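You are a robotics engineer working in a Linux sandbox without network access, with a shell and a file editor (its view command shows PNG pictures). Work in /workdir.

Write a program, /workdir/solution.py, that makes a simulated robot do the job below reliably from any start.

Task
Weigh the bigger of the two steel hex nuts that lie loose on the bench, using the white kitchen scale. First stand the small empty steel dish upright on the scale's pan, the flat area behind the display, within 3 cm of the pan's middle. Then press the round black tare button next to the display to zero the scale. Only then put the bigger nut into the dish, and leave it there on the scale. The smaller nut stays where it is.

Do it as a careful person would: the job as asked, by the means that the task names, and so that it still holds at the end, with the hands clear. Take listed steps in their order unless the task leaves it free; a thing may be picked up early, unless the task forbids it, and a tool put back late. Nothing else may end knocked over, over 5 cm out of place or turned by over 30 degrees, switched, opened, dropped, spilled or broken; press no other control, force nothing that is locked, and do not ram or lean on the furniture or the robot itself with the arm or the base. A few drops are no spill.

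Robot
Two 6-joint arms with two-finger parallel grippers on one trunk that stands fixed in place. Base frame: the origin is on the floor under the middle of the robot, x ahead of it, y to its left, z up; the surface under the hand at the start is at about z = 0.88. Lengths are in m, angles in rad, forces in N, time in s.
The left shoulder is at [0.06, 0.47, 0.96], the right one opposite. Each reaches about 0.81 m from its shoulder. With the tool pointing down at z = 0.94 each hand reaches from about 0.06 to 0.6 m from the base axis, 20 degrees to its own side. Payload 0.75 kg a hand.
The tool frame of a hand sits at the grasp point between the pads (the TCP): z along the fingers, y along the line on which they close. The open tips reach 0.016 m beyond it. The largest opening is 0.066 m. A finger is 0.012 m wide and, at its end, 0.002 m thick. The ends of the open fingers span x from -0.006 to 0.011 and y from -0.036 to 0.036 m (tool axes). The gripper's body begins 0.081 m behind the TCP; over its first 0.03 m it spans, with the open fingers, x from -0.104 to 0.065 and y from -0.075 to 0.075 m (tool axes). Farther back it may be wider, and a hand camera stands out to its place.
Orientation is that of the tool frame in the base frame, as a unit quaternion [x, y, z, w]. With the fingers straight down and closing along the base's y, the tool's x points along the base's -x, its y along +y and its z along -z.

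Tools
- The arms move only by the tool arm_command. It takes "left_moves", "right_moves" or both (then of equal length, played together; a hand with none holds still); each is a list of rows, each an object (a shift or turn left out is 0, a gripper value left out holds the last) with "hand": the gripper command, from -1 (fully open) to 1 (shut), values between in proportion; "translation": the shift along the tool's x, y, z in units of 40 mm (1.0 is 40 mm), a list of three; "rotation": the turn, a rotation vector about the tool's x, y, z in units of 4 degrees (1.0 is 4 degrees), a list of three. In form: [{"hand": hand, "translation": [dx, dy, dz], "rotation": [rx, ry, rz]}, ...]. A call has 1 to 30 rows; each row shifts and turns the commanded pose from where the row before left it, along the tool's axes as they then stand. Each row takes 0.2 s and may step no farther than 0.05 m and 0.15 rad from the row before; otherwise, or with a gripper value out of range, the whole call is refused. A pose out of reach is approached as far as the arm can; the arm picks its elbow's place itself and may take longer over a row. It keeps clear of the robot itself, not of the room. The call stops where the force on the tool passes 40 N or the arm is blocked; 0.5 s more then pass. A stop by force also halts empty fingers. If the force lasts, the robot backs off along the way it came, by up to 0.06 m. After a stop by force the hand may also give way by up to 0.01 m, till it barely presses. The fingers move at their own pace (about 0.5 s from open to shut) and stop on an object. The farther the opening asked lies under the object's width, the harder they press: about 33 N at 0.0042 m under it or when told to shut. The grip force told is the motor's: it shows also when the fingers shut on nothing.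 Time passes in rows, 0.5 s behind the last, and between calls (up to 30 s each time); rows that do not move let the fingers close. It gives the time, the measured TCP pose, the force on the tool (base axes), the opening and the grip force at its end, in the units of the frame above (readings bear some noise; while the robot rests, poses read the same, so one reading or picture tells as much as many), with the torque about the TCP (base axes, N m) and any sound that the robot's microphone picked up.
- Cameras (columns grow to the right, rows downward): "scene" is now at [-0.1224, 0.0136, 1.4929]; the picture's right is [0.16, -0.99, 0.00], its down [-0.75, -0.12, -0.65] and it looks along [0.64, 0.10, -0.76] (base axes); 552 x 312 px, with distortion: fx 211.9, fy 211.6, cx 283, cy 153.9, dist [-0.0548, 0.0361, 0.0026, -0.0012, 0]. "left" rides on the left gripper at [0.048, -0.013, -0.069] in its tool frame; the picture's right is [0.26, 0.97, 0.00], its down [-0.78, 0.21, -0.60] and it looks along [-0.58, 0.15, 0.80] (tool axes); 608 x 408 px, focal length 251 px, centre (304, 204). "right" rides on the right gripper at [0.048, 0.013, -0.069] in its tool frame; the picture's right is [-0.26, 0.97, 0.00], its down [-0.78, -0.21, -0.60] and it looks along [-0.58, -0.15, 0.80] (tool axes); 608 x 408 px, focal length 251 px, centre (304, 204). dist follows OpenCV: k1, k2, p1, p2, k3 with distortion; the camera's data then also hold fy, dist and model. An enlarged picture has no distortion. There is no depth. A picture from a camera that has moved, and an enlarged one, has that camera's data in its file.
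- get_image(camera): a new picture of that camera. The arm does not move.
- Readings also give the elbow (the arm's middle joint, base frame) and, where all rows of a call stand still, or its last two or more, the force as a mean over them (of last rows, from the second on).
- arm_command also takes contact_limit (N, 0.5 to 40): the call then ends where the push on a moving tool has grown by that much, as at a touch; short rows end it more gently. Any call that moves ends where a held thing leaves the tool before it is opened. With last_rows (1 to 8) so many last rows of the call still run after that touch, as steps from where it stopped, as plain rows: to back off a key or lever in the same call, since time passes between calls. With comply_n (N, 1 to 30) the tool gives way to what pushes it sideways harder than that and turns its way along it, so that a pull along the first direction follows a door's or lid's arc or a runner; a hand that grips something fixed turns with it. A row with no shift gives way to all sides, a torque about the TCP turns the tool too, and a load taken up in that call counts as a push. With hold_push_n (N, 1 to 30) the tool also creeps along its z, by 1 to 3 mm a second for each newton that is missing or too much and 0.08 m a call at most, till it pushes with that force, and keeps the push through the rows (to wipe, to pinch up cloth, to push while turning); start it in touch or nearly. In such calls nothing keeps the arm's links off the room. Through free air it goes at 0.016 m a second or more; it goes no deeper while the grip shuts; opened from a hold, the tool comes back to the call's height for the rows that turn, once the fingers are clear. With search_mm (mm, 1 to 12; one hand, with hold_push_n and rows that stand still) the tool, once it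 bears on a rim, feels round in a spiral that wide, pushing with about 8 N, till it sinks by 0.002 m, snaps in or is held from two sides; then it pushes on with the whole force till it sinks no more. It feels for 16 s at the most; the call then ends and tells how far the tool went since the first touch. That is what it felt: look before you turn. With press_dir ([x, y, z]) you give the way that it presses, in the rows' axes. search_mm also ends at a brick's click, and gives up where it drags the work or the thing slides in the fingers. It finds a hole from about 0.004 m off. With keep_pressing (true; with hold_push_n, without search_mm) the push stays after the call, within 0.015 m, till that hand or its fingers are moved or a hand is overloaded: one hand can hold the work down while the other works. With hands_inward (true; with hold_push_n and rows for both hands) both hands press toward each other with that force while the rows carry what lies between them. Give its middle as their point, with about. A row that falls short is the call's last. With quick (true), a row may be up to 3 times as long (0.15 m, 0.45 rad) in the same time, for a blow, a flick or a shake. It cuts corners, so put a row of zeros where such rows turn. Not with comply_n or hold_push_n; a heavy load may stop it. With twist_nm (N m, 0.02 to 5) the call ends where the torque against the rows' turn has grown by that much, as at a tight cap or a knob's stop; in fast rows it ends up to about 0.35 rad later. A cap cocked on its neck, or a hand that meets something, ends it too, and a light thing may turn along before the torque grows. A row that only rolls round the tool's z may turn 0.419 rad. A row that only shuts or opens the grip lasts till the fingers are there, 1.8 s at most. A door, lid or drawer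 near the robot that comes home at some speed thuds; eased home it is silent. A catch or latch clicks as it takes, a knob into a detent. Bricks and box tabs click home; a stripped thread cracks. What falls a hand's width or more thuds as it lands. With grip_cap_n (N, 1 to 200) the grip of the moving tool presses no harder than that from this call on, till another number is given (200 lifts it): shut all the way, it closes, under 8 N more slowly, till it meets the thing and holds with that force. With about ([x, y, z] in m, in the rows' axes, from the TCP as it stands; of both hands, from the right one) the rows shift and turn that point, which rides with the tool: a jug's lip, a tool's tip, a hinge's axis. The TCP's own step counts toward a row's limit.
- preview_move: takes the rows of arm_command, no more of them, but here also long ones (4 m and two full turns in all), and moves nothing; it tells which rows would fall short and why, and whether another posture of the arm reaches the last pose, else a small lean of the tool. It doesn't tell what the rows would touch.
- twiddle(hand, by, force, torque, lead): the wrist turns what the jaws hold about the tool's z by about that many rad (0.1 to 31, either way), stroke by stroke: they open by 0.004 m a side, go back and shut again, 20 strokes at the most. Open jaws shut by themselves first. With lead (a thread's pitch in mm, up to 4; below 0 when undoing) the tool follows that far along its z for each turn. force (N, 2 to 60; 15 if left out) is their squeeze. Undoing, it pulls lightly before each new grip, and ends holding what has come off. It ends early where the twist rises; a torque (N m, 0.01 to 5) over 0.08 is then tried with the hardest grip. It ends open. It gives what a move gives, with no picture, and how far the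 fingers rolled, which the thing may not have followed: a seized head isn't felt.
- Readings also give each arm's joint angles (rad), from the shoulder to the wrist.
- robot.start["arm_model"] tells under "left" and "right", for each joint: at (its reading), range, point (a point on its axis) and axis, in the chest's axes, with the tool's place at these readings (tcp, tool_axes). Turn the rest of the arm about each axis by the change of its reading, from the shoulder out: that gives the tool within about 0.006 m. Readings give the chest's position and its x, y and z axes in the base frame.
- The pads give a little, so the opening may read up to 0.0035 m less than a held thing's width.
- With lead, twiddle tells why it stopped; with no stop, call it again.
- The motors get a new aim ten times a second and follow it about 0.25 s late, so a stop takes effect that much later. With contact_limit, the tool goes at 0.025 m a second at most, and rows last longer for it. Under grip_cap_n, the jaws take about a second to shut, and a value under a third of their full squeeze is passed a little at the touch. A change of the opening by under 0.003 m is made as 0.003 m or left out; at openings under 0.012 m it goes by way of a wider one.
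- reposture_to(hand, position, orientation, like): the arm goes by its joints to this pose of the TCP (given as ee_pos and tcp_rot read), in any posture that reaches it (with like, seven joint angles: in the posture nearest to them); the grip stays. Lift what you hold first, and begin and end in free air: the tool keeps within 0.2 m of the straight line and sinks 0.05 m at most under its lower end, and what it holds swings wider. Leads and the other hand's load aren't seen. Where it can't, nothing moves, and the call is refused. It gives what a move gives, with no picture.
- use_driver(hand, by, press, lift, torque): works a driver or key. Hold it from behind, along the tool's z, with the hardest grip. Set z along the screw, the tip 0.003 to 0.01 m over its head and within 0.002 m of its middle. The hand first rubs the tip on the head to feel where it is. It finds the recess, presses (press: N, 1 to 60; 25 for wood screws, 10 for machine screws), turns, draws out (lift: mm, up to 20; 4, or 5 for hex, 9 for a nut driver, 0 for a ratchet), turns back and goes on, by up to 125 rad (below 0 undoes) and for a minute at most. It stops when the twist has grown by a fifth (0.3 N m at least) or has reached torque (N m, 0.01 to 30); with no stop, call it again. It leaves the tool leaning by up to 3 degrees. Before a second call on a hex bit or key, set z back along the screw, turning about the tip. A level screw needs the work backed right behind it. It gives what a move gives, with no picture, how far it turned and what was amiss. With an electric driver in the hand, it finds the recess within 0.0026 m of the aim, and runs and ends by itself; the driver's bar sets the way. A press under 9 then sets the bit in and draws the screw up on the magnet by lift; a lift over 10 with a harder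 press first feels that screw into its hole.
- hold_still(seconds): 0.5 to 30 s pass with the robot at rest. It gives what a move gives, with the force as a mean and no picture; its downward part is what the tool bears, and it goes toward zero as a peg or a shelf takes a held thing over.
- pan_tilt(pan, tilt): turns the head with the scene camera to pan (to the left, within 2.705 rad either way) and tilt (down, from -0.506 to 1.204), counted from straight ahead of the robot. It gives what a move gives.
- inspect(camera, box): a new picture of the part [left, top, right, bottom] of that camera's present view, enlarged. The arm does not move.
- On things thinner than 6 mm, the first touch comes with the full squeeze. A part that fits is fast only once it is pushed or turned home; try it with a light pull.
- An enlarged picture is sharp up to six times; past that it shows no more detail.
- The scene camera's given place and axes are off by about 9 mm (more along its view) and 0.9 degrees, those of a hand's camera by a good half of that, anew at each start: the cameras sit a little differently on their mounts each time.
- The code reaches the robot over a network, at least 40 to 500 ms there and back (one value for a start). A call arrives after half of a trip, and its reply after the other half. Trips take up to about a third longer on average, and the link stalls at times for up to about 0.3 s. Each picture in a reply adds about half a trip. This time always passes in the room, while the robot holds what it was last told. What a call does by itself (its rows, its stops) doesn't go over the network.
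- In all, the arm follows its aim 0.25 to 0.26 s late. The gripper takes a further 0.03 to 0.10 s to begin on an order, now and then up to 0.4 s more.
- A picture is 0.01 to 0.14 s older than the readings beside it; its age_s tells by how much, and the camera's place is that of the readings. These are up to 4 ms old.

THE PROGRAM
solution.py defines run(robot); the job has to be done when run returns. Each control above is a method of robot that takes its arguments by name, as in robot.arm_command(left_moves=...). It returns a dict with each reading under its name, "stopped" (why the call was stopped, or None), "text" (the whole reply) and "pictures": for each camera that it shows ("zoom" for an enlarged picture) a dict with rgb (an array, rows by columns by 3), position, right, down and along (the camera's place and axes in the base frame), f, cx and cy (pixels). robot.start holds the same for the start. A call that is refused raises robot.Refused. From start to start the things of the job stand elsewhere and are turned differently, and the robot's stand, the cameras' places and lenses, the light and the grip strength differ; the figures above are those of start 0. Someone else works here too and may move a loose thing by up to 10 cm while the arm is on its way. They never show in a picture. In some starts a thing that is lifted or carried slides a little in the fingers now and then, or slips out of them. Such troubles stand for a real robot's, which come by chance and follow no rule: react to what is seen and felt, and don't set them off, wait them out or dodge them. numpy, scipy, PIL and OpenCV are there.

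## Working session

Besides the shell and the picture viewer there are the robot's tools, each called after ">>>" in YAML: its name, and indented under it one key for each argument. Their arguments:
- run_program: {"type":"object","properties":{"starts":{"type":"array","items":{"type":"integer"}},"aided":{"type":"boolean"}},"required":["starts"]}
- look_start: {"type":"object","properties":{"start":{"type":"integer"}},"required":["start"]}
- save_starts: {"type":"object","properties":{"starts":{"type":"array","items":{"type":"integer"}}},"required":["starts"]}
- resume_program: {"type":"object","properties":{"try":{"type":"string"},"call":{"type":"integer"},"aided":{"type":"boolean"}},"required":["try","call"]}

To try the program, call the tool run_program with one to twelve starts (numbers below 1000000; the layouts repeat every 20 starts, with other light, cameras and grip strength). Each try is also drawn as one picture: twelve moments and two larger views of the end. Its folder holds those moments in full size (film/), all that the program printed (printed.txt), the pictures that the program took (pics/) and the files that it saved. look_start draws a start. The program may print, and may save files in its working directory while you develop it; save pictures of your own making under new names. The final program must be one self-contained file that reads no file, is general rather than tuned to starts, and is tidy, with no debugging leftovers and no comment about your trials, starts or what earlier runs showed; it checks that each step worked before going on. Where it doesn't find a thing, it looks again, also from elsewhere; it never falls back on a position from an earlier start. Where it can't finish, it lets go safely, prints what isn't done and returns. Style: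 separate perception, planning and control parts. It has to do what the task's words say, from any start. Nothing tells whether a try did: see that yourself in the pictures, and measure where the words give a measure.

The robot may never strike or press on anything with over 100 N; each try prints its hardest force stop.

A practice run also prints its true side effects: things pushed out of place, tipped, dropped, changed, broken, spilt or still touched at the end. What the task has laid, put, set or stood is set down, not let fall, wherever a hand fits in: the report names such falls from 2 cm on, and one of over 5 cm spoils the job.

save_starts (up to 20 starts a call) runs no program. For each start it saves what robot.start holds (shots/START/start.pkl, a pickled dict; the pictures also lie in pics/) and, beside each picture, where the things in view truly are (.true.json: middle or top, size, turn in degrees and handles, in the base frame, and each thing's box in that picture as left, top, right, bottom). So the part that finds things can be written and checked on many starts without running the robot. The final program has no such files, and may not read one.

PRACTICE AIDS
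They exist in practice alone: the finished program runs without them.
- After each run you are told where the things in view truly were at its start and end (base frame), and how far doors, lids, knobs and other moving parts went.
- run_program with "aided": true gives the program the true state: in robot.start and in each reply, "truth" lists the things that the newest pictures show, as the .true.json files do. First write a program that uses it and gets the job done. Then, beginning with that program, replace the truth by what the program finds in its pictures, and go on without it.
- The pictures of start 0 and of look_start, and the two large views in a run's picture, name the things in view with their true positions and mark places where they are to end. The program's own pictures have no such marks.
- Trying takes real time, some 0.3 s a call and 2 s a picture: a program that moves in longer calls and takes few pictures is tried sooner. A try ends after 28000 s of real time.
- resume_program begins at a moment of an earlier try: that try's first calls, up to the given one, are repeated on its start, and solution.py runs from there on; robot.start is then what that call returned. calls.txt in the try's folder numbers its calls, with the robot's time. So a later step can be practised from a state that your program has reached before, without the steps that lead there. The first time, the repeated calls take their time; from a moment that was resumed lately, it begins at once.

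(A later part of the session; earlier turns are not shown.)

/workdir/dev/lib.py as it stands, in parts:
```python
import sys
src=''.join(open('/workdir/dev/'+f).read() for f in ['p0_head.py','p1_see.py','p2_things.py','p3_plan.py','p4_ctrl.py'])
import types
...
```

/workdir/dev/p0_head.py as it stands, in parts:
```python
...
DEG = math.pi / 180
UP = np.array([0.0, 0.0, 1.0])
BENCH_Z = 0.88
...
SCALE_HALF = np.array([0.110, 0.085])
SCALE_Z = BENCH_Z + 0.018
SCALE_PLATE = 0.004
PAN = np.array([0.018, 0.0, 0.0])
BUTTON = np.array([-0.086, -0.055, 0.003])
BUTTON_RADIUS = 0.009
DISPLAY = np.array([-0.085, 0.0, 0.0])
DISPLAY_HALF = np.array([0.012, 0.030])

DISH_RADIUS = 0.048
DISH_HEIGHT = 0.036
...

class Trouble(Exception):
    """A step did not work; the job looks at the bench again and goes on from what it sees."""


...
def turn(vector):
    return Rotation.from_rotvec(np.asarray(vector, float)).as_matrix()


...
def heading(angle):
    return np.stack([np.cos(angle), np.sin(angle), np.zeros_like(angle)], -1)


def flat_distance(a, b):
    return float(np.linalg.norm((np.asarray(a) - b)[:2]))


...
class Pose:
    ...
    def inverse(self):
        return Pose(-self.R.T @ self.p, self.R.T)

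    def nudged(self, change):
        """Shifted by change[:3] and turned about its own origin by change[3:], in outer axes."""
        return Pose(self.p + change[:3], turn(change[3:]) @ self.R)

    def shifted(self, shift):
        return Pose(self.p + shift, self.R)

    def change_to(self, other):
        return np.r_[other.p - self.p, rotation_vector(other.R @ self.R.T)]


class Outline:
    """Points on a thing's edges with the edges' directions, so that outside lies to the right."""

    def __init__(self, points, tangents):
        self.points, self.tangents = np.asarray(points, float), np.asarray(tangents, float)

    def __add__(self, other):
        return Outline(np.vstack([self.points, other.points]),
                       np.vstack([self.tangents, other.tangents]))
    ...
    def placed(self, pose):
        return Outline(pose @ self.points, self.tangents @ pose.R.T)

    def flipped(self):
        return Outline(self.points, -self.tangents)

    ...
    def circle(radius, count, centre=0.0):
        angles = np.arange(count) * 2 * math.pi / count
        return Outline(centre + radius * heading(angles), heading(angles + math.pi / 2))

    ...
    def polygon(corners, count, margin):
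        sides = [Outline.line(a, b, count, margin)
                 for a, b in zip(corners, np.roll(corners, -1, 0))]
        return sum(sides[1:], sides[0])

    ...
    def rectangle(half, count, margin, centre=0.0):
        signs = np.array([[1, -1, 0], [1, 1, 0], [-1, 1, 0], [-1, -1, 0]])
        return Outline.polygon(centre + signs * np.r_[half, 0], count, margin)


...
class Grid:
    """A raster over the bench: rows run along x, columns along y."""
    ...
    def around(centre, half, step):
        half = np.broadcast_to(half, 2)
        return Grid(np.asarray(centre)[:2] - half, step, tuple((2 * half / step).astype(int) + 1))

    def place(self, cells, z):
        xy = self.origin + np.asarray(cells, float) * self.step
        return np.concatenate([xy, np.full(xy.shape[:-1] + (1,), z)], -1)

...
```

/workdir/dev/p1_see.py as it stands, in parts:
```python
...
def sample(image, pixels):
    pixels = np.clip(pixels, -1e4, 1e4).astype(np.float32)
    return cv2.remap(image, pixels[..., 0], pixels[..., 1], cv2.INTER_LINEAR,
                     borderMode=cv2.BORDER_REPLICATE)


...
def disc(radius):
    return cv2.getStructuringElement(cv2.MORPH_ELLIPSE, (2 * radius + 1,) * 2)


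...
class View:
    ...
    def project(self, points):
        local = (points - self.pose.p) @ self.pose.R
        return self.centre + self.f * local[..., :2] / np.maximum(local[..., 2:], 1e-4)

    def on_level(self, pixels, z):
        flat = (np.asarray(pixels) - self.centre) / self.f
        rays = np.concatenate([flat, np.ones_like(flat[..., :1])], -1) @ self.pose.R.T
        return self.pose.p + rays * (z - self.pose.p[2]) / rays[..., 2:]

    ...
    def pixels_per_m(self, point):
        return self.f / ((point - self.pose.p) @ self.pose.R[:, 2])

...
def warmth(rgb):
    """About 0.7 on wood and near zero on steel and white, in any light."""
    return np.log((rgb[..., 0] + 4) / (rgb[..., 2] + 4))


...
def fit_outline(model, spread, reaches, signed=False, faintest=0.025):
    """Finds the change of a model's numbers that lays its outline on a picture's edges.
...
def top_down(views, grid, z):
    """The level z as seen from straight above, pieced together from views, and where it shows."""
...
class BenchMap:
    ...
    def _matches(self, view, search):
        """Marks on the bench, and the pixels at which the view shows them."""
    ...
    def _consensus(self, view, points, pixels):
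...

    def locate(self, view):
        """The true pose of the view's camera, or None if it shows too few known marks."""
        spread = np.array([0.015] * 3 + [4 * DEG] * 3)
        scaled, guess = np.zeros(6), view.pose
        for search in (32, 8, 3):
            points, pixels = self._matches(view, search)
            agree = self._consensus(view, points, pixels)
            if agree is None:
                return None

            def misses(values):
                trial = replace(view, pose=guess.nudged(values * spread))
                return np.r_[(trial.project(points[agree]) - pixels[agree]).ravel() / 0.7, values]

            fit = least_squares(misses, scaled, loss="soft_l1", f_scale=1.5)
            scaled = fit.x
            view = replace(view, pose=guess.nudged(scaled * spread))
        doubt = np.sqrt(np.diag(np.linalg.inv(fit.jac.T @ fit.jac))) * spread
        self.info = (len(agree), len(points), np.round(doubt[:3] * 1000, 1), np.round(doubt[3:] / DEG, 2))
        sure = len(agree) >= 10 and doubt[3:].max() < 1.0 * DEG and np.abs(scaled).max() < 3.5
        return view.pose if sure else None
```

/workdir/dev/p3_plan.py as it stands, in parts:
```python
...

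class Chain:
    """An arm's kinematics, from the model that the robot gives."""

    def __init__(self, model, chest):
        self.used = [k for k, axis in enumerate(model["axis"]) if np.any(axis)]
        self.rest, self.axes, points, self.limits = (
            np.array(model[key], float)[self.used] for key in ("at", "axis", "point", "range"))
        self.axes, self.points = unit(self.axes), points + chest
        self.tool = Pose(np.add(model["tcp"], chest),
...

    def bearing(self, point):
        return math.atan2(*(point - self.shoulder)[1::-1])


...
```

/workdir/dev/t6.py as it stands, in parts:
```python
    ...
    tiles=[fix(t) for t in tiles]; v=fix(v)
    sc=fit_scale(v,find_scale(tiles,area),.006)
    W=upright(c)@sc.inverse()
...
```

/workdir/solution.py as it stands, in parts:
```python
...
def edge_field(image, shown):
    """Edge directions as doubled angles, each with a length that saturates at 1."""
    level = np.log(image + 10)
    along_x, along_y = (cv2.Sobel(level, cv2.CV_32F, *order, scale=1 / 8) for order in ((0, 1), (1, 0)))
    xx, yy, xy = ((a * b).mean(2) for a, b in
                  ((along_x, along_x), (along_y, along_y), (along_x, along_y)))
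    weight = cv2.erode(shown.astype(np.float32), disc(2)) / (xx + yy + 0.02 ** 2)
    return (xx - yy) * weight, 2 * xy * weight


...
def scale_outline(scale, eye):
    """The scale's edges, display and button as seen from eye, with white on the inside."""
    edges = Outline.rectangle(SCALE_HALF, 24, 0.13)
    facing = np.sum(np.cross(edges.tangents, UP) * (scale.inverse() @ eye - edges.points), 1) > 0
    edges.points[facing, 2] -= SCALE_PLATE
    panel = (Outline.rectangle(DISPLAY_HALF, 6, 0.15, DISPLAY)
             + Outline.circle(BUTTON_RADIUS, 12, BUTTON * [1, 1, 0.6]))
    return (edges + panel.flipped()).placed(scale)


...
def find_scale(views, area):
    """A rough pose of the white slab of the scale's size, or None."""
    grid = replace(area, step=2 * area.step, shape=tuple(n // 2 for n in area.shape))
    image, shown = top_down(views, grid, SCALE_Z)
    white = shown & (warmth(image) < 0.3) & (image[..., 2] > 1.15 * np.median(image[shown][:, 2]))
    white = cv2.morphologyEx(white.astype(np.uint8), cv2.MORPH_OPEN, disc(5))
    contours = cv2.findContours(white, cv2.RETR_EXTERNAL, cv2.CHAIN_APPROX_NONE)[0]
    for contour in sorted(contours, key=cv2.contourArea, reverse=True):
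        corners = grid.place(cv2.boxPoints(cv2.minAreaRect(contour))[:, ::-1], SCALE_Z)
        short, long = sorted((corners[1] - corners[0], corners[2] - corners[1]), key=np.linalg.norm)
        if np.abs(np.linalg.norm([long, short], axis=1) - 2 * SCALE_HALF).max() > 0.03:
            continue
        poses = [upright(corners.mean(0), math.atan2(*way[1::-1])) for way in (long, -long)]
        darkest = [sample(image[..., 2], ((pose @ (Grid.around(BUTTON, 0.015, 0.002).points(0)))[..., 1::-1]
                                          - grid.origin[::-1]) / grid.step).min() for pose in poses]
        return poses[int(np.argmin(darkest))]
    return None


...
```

```bash
cd /workdir/dev; mkdir -p old; cp p*.py old/; python - <<'E'
s=open('p0_head.py').read()
a=s.index("DISH_RADIUS = 0.048"); b=s.index("class Trouble")
s=s[:a]+'''DISH_RADIUS = 0.0477
DISH_HEIGHT = 0.036
DISH_WALL = 0.0015
DISH_SLOPE = 12.5 * DEG

# The hex nuts' widths across the flats.
BIG_WIDTH, SMALL_WIDTH = 0.0264, 0.0166

# The fingertips in the tool frame: far corner, width, and the run of the far edge.
TIP_Z = 0.015
TIP_X = 0.0005
TIP_WIDTH = 0.0105
FINGER_EDGE = np.array([-0.3615, 0.1, -1.0])
MAX_OPENING = 0.066


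'''+s[b:]
s=s.replace('''    def change_to(self, other):''','''    def lifted(self, height):
        return self.shifted(height * UP)

    def change_to(self, other):''')
s=s.replace('''class Outline:''','''def pose_of(change):
    return Pose(change[:3], turn(change[3:6]))


def upright(position, yaw=0.0):
    return Pose(np.array(position, float), turn(UP * yaw))


def yaw_of(pose):
    return math.atan2(pose.R[1, 0], pose.R[0, 0])


def lean_of(pose):
    return math.acos(min(pose.R[2, 2], 1.0))


def wrapped(angle):
    return (angle + math.pi) % (2 * math.pi) - math.pi


class Outline:''')
open('p0_head.py','w').write(s)

s=open('p1_see.py').read()
a=s.index("    def locate(self, view):")
s=s[:a]+'''    def locate(self, view, spread):
        """The true pose of the view's camera, or None if it shows too few known marks."""
        scaled, guess = np.zeros(6), view.pose
        first = 2.5 * (spread[0] + spread[3] * (guess.p[2] - BENCH_Z)) / self.grid.step
        for search in (int(np.clip(first, 10, 36)), 8, 3):
            points, pixels = self._matches(view, search)
            agree = self._consensus(view, points, pixels)
            if agree is None:
                return None

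            def misses(values):
                trial = replace(view, pose=guess.nudged(values * spread))
                return np.r_[(trial.project(points[agree]) - pixels[agree]).ravel() / 0.7, values]

            fit = least_squares(misses, scaled, loss="soft_l1", f_scale=1.5)
            scaled = fit.x
            view = replace(view, pose=guess.nudged(scaled * spread))
        doubt = np.sqrt(np.diag(np.linalg.inv(fit.jac.T @ fit.jac))) * spread
        sure = len(agree) >= 10 and doubt[3:].max() < 1.0 * DEG and np.abs(scaled).max() < 3.5
        note('locate', len(agree), len(points), (doubt[:3] * 1000).round(1), (doubt[3:] / DEG).round(2), scaled.round(1), sure) #DEV
        return view.pose if sure else None
'''
open('p1_see.py','w').write(s)
E
cat > p2_things.py <<'E'


# ------------------------------------------------------------------------------------- the scale

def scale_outline(scale, eye):
    """The scale's edges, display and button as seen from eye, with white on the inside."""
    edges = Outline.rectangle(SCALE_HALF, 24, 0.13)
    facing = np.sum(np.cross(edges.tangents, UP) * (scale.inverse() @ eye - edges.points), 1) > 0
    edges.points[facing, 2] -= SCALE_PLATE
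    panel = (Outline.rectangle(DISPLAY_HALF, 6, 0.15, DISPLAY)
             + Outline.circle(BUTTON_RADIUS, 12, BUTTON * [1, 1, 0.6]))
    return (edges + panel.flipped()).placed(scale)


def find_scale(views, area):
    """A rough pose of the white slab of the scale's size, or None."""
    grid = area.with_step(0.002)
    image, shown = top_down(views, grid, SCALE_Z)
    white = shown & (warmth(image) < 0.3) & (image[..., 2] > 1.15 * np.median(image[shown][:, 2]))
    white = cv2.morphologyEx(white.astype(np.uint8), cv2.MORPH_OPEN, disc(2))
    contours = cv2.findContours(white, cv2.RETR_EXTERNAL, cv2.CHAIN_APPROX_NONE)[0]
    for contour in sorted(contours, key=cv2.contourArea, reverse=True):
        corners = grid.place(cv2.boxPoints(cv2.minAreaRect(contour))[:, ::-1], SCALE_Z)
        short, long = sorted((corners[1] - corners[0], corners[2] - corners[1]), key=np.linalg.norm)
        if np.abs(np.linalg.norm([long, short], axis=1) - 2 * SCALE_HALF).max() > 0.03:
            continue
        button = Grid.around(BUTTON, 0.012, 0.002).points(0)
        return min((upright(corners.mean(0), math.atan2(way[1], way[0])) for way in (long, -long)),
                   key=lambda pose: sample(image[..., 2], grid.pixels(pose @ button)).min())
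    return None


def fit_scale(view, scale, mount_spread):
    """The scale's pose refined on a view, and the camera's offset on its mount; or None."""
    def changed(change):
        moved = upright(scale.p + [change[6], change[7], 0], yaw_of(scale) + change[8])
        return moved, pose_of(change)

    def model(change):
        moved, mount = changed(change)
        return replace(view, pose=view.pose @ mount), scale_outline(moved, view.pose.p)

    fit = fit_outline(model, np.r_[mount_spread, 0.05, 0.05, 0.1], (14, 8, 4, 3, 2, 2), signed=True)
    note('fit_scale', round(fit.shown, 2), round(fit.support, 2)) #DEV
    return changed(fit.change) if fit.shown > 0.5 and fit.support > 0.6 else None


def locate_on_scale(view, scale, spread):
    """The true pose of a hand's camera by the scale's outline, or None if that is not there."""
    outline = scale_outline(scale, view.pose.p)
    fit = fit_outline(lambda change: (replace(view, pose=view.pose.nudged(change)), outline),
                      spread, (14, 8, 4, 3, 3), signed=True)
    note('on_scale', round(fit.shown, 2), round(fit.support, 2), (fit.change[:3] * 1000).round(1), (fit.change[3:] / DEG).round(2)) #DEV
    return view.pose.nudged(fit.change) if fit.shown > 0.15 and fit.support > 0.5 else None


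def read_display(view, scale):
    """True if the display shows zero, False for another weight, None if it can't be read."""
    grid = Grid.around(DISPLAY, DISPLAY_HALF - 0.0005, 0.00025)
    colours, shown = view.colours(scale @ grid.points(0))
    if not shown.all():
        return None
    level = colours[::-1, ::-1, 1]
    ink = (level < 0.55 * np.median(level)).astype(np.uint8)
    _, labels, stats, _ = cv2.connectedComponentsWithStats(ink)
    glyphs = sorted((k for k in range(1, len(stats)) if stats[k, cv2.CC_STAT_AREA] > 60),
                    key=lambda k: stats[k, cv2.CC_STAT_LEFT])
    if len(glyphs) < 2:
        return None
    left, top, width, height, _ = stats[glyphs[0]]
    digit = labels[top:top + height, left:left + width] == glyphs[0]
    hollow = not digit[height // 3:2 * height // 3, width // 2].any()
    closed = digit[height // 2, :width // 2].any() and digit[height // 2, width // 2:].any()
    return bool(len(glyphs) == 2 and width < height and hollow and closed)


# ------------------------------------------------------------------------- the dish and the nuts

@dataclass(frozen=True)
class Shape:
    """A steel thing, in a frame that lies in the middle of its top."""
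    name: str
    radius: float
    height: float
    edges: Outline
    bright_inside: bool
    steel: np.ndarray
    yaws: tuple


def hex_nut(name, width):
    """A nut whose x runs across two flats."""
    radius = width / math.sqrt(3)
    corners = radius * heading((np.arange(6) - 0.5) * 60 * DEG)
    edges = Outline.polygon(corners, 7, 0.16) + Outline.polygon(0.43 * corners, 3, 0.25)
    return Shape(name, radius, 0.5 * width, edges, False, Outline.circle(0.37 * width, 18).points,
                 tuple(np.arange(6) * 10 * DEG))


BIG_NUT = hex_nut("bigger nut", BIG_WIDTH)
SMALL_NUT = hex_nut("smaller nut", SMALL_WIDTH)
DISH = Shape("dish", DISH_RADIUS, DISH_HEIGHT, Outline.circle(DISH_RADIUS - DISH_WALL, 96).flipped(),
             True, Outline.circle(0.8 * DISH_RADIUS, 24).points, (0.0,))


def edge_field(image, shown):
    """Edge directions as doubled angles, each with a length that saturates at 1."""
    level = np.log(image + 10)
    along_x, along_y = (cv2.Sobel(level, cv2.CV_32F, *order, scale=1 / 8)
                        for order in ((0, 1), (1, 0)))
    xx, yy, xy = ((a * b).mean(2) for a, b in
                  ((along_x, along_x), (along_y, along_y), (along_x, along_y)))
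    weight = cv2.erode(shown.astype(np.float32), disc(2)) / (xx + yy + 0.02 ** 2)
    return (xx - yy) * weight, 2 * xy * weight


def outline_scores(field, grid, points, tangents):
    """How well an outline lies on the field's edges, for each place of its middle."""
    cells = np.rint(points[:, :2] / grid.step).astype(int)
    size = np.abs(cells).max()
    across = 2 * np.arctan2(tangents[:, 1], tangents[:, 0]) + math.pi
    score = 0
    for part, weights in zip(field, (np.cos(across), np.sin(across))):
        kernel = np.zeros((2 * size + 1,) * 2, np.float32)
        np.add.at(kernel, tuple((cells + size).T), weights / len(cells))
        score = score + cv2.filter2D(part, -1, kernel, borderType=cv2.BORDER_CONSTANT)
    return score


def candidates(views, area, shape, poses):
    """Scores and poses for the places where the views show the shape in one of these poses.

    The poses are of equal height, and are shifted over the area at that height.
    """
    z, view = poses[0].p[2], views[0]
    grid = area.with_step(max(0.001, shape.radius / 30))
    field = edge_field(*top_down(views, grid, z))
    scores = []
    for pose in poses:
        edges = shape.edges.placed(pose)
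        points, ahead = (view.on_level(view.project(edges.points + step * edges.tangents), z)
                         for step in (0, 1e-4))
        scores.append(outline_scores(field, grid, points - pose.p, ahead - points))
    best, which = np.max(scores, 0), np.argmax(scores, 0)
    cells = np.argwhere((best == cv2.dilate(best, disc(8))) & (best > 0.2))
    return [(best[row, col], Pose(grid.place((row, col), z), poses[which[row, col]].R))
            for row, col in cells[np.argsort(-best[tuple(cells.T)])][:3]]


def fit_shape(view, shape, pose, spread, reach, pivot=None):
    """The shape's pose refined on a view, or None if it is not within reach (m) of there.

    spread says how far it may shift along and turn about the axes of pivot, or its own.
    """
    pivot = pivot or pose
    local = pivot.inverse() @ pose
    pixels = max(reach * view.pixels_per_m(pose.p), 4)
    fit = fit_outline(lambda change: (view, shape.edges.placed(pivot @ pose_of(change) @ local)),
                      spread, (pixels, max(pixels / 2, 3), 3, 3, 2), shape.bright_inside)
    pose = pivot @ pose_of(fit.change) @ local
    colours, shown = view.colours((pose @ shape.steel)[None])
    steely = shown.any() and np.median(warmth(colours[shown])) < 0.33
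    note('fit', shape.name, round(fit.shown, 2), round(fit.support, 2), steely, (fit.change[:3] * 1000).round(1), (fit.change[3:] / DEG).round(1), draw=(view, shape.edges.placed(pose))) #DEV
    return pose if fit.shown > 0.2 and fit.support > 0.65 and steely else None


def find_near(view, shape, expected, reach):
    """The shape's pose in a close view, within reach (m) of where it is expected; or None."""
    area = Grid.around(expected.p, reach + shape.radius, 0.001)
    poses = [expected @ upright([0, 0, 0], yaw) for yaw in shape.yaws]
    spread = [0.003, 0.003, 0.003, 0.3 * DEG, 0.3 * DEG, 10 * DEG]
    for _, rough in candidates([view], area, shape, poses):
        pose = fit_shape(view, shape, rough, spread, 0.0025)
        if pose:
            return pose
    return None


def on_scale(point, scale):
    return bool(np.all(np.abs(scale.inverse() @ point)[:2] < SCALE_HALF))


def likely_places(views, area, shape, scale):
    """Rough poses of the shape standing on the scale or on the bench, the likeliest first."""
    found = []
    for base, region in ((SCALE_Z, Grid.around(scale.p, 0.14, 0.001)), (BENCH_Z, area)):
        poses = [upright([*scale.p[:2], base + shape.height], yaw) for yaw in shape.yaws]
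        found += [(score, pose) for score, pose in candidates(views, region, shape, poses)
                  if on_scale(pose.p, scale) == (base == SCALE_Z)]
    note('likely', shape.name, [(round(float(s), 2), p.p.round(3)) for s, p in sorted(found, key=lambda item: -item[0])[:3]]) #DEV
    return [pose for score, pose in sorted(found, key=lambda item: -item[0])[:3] if score > 0.4]


@dataclass
class Layout:
    """Where the things were last seen; zero tells what the display showed."""
    scale: Pose
    zero: bool
    dish: Pose
    nut: Pose
    small_nut: Pose

    @property
    def dish_offset(self):
        """How far the dish is from standing upright on the middle of the pan."""
        stands = lean_of(self.dish) < 4 * DEG and abs(self.dish.p[2] - DISH_HEIGHT - SCALE_Z) < 0.006
        return flat_distance(self.dish.p, self.scale @ PAN) if stands else math.inf

    @property
    def nut_in_dish(self):
        return flat_distance(self.nut.p, self.dish.p) < DISH_RADIUS - 0.01
E
python - <<'E'
s=open('/workdir/dev/p0_head.py').read()
s=s.replace('''    def place(self, cells, z):''','''    def with_step(self, step):
        return Grid(self.origin, step, tuple(int(n * self.step / step) for n in self.shape))

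    def pixels(self, points):
        return ((points[..., :2] - self.origin) / self.step)[..., ::-1]

    def place(self, cells, z):''')
open('/workdir/dev/p0_head.py','w').write(s)
s=open('/workdir/dev/p3_plan.py').read()
a=s.index("    def bearing(self, point):")
s=s[:a]+'''    def within_reach(self, pose):
        """The pose, drawn level towards the shoulder as far as the arm's length needs it."""
        while self.stretch(pose) > MOST_STRETCH:
            pose = pose.shifted(-0.003 * heading(self.bearing(pose.p)))
        return pose

    def bearing(self, point):
        return math.atan2(*(point - self.shoulder)[1::-1])

    def effort(self, pose):
        """How awkward a pose is for the arm: outstretched, or with the wrist turned far."""
        stretch = self.stretch(pose.lifted(0.04))
        twist = wrapped(facing(pose) - self.bearing(pose.p))
        if stretch > MOST_STRETCH or abs(twist) > 110 * DEG:
            return math.inf
        return (max(stretch - 0.88, 0) / 0.04) ** 2 + (twist / (70 * DEG)) ** 2


def tool_axes(pitch=0.0, roll=0.0):
    """Fingers down and closing along y, their tips swung along x by pitch and along y by roll."""
    return turn([roll, 0, 0]) @ turn([0, -pitch, 0]) @ np.diag([-1.0, 1.0, -1.0])


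def facing(tool):
    """The heading that the hand's camera looks towards."""
    return yaw_of(tool) + math.pi


def hold(finger_point, point, axes):
    """The tool's pose with these axes that has finger_point (in its own frame) at point."""
    return Pose(point - axes @ finger_point, axes)


TIP_MIDDLE = np.array([TIP_X + TIP_WIDTH / 2, 0.0, TIP_Z])
TIP_CORNER = np.array([TIP_X + TIP_WIDTH, 0.0, TIP_Z])
PITCHES = np.array([0, 8, 16, 24]) * DEG

# Ways to hold or touch each thing: the tool's poses in the thing's frame, each with its cost.
DISH_HOLDS = [(hold(TIP_MIDDLE, [0, -side * (DISH_RADIUS - DISH_WALL / 2 - 0.02 * math.tan(DISH_SLOPE)),
                                 -0.02], tool_axes(pitch, side * DISH_SLOPE)).shifted(
                                     [0.007 * math.tan(pitch), 0, 0]), (pitch / (20 * DEG)) ** 2)
              for side in (-1, 1) for pitch in PITCHES]
NUT_HOLDS = [(hold(TIP_CORNER, [-TIP_WIDTH / 2 + 0.005 * math.tan(pitch), 0, 0.0025 - BIG_NUT.height],
                   tool_axes(pitch)), (pitch / (20 * DEG)) ** 2) for pitch in PITCHES]
BUTTON_HOLDS = [(hold(TIP_CORNER, [-0.003, 0, 0], tool_axes(pitch)), (pitch / (20 * DEG)) ** 2)
                for pitch in PITCHES[1:]]


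def hand_surface(opening):
    """Points on the wedge-shaped fingers, the camera and the gripper's body, in the tool frame."""
    fingers = [[x, side * (opening / 2 + thick), TIP_Z - up]
               for side in (-1, 1) for up in np.linspace(0, 0.06, 9)
               for x in np.linspace(TIP_X - 0.36 * up, TIP_X + TIP_WIDTH + 0.3 * up, 3)
               for thick in (0, min(0.002 + 0.45 * up, 0.025))]
    camera = [[x, y, -0.054] for x in (0.035, 0.062) for y in (-0.025, 0, 0.025)]
    body = [[x, y, -0.081] for x in (-0.104, 0, 0.065) for y in (-0.075, 0, 0.075)]
    return np.array(fingers + camera + body)


@dataclass
class Obstacle:
    """A block with round corners under the pose of its top."""
    top: Pose
    half: np.ndarray
    radius: float

    def distance(self, points):
        local = self.top.inverse() @ points
        beside = np.linalg.norm(np.maximum(np.abs(local[:, :2]) - self.half, 0), axis=1)
        return np.maximum(beside - self.radius, local[:, 2]).min()


def obstacles(layout, but):
    """What the hand must keep off while it takes the shape but."""
    things = ((DISH, layout.dish), (BIG_NUT, layout.nut), (SMALL_NUT, layout.small_nut))
    blocks = [Obstacle(pose, np.zeros(2), shape.radius) for shape, pose in things
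              if pose and shape is not but]
    target = layout.dish if but is DISH else layout.nut
    if not on_scale(target.p, layout.scale):
        blocks.append(Obstacle(layout.scale.lifted(BUTTON[2]), SCALE_HALF, 0.0))
    return blocks


def spun(pose, count):
    return [pose @ upright([0, 0, 0], yaw) for yaw in np.arange(count) * 2 * math.pi / count]


@dataclass
class Plan:
    """The tool's pose in the thing's frame, and that frame where it is taken and put down."""
    cost: float
    grip: Pose
    source: Pose
    goal: Pose


def plan_transfer(chain, holds, sources, goals, opening, blocks):
    """The easiest way for this arm to take a thing in one of sources and put it in one of goals."""
    surface = hand_surface(opening)

    def crowding(tool):
        gap = min((block.distance(tool @ surface) for block in blocks), default=math.inf)
        return (max(0.014 - gap, 0) / 0.003) ** 2

    turns = wrapped(np.subtract.outer(*([yaw_of(pose) for pose in poses] for poses in (sources, goals))))
    turning = np.where(np.abs(turns) < 130 * DEG, (turns / (90 * DEG)) ** 2, math.inf)
    plans = []
    for grip, cost in holds:
        take = [chain.effort(pose @ grip) + crowding(pose @ grip) for pose in sources]
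        put = [chain.effort(pose @ grip) for pose in goals]
        costs = cost + np.add.outer(take, put) + turning
        source, goal = np.unravel_index(np.argmin(costs), costs.shape)
        plans.append(Plan(costs[source, goal], grip, sources[source], goals[goal]))
    return min(plans, key=lambda plan: plan.cost)


def nearest_turn(pose, like, count):
    """Of a thing's count equal turns, the one that is most like this pose."""
    return min(spun(pose, count), key=lambda turned: abs(wrapped(yaw_of(turned) - yaw_of(like))))
'''
s=s.replace('''class Chain:''','''MOST_STRETCH = 0.975


class Chain:''')
open('/workdir/dev/p3_plan.py','w').write(s)
E
```

```text
(no output)
```

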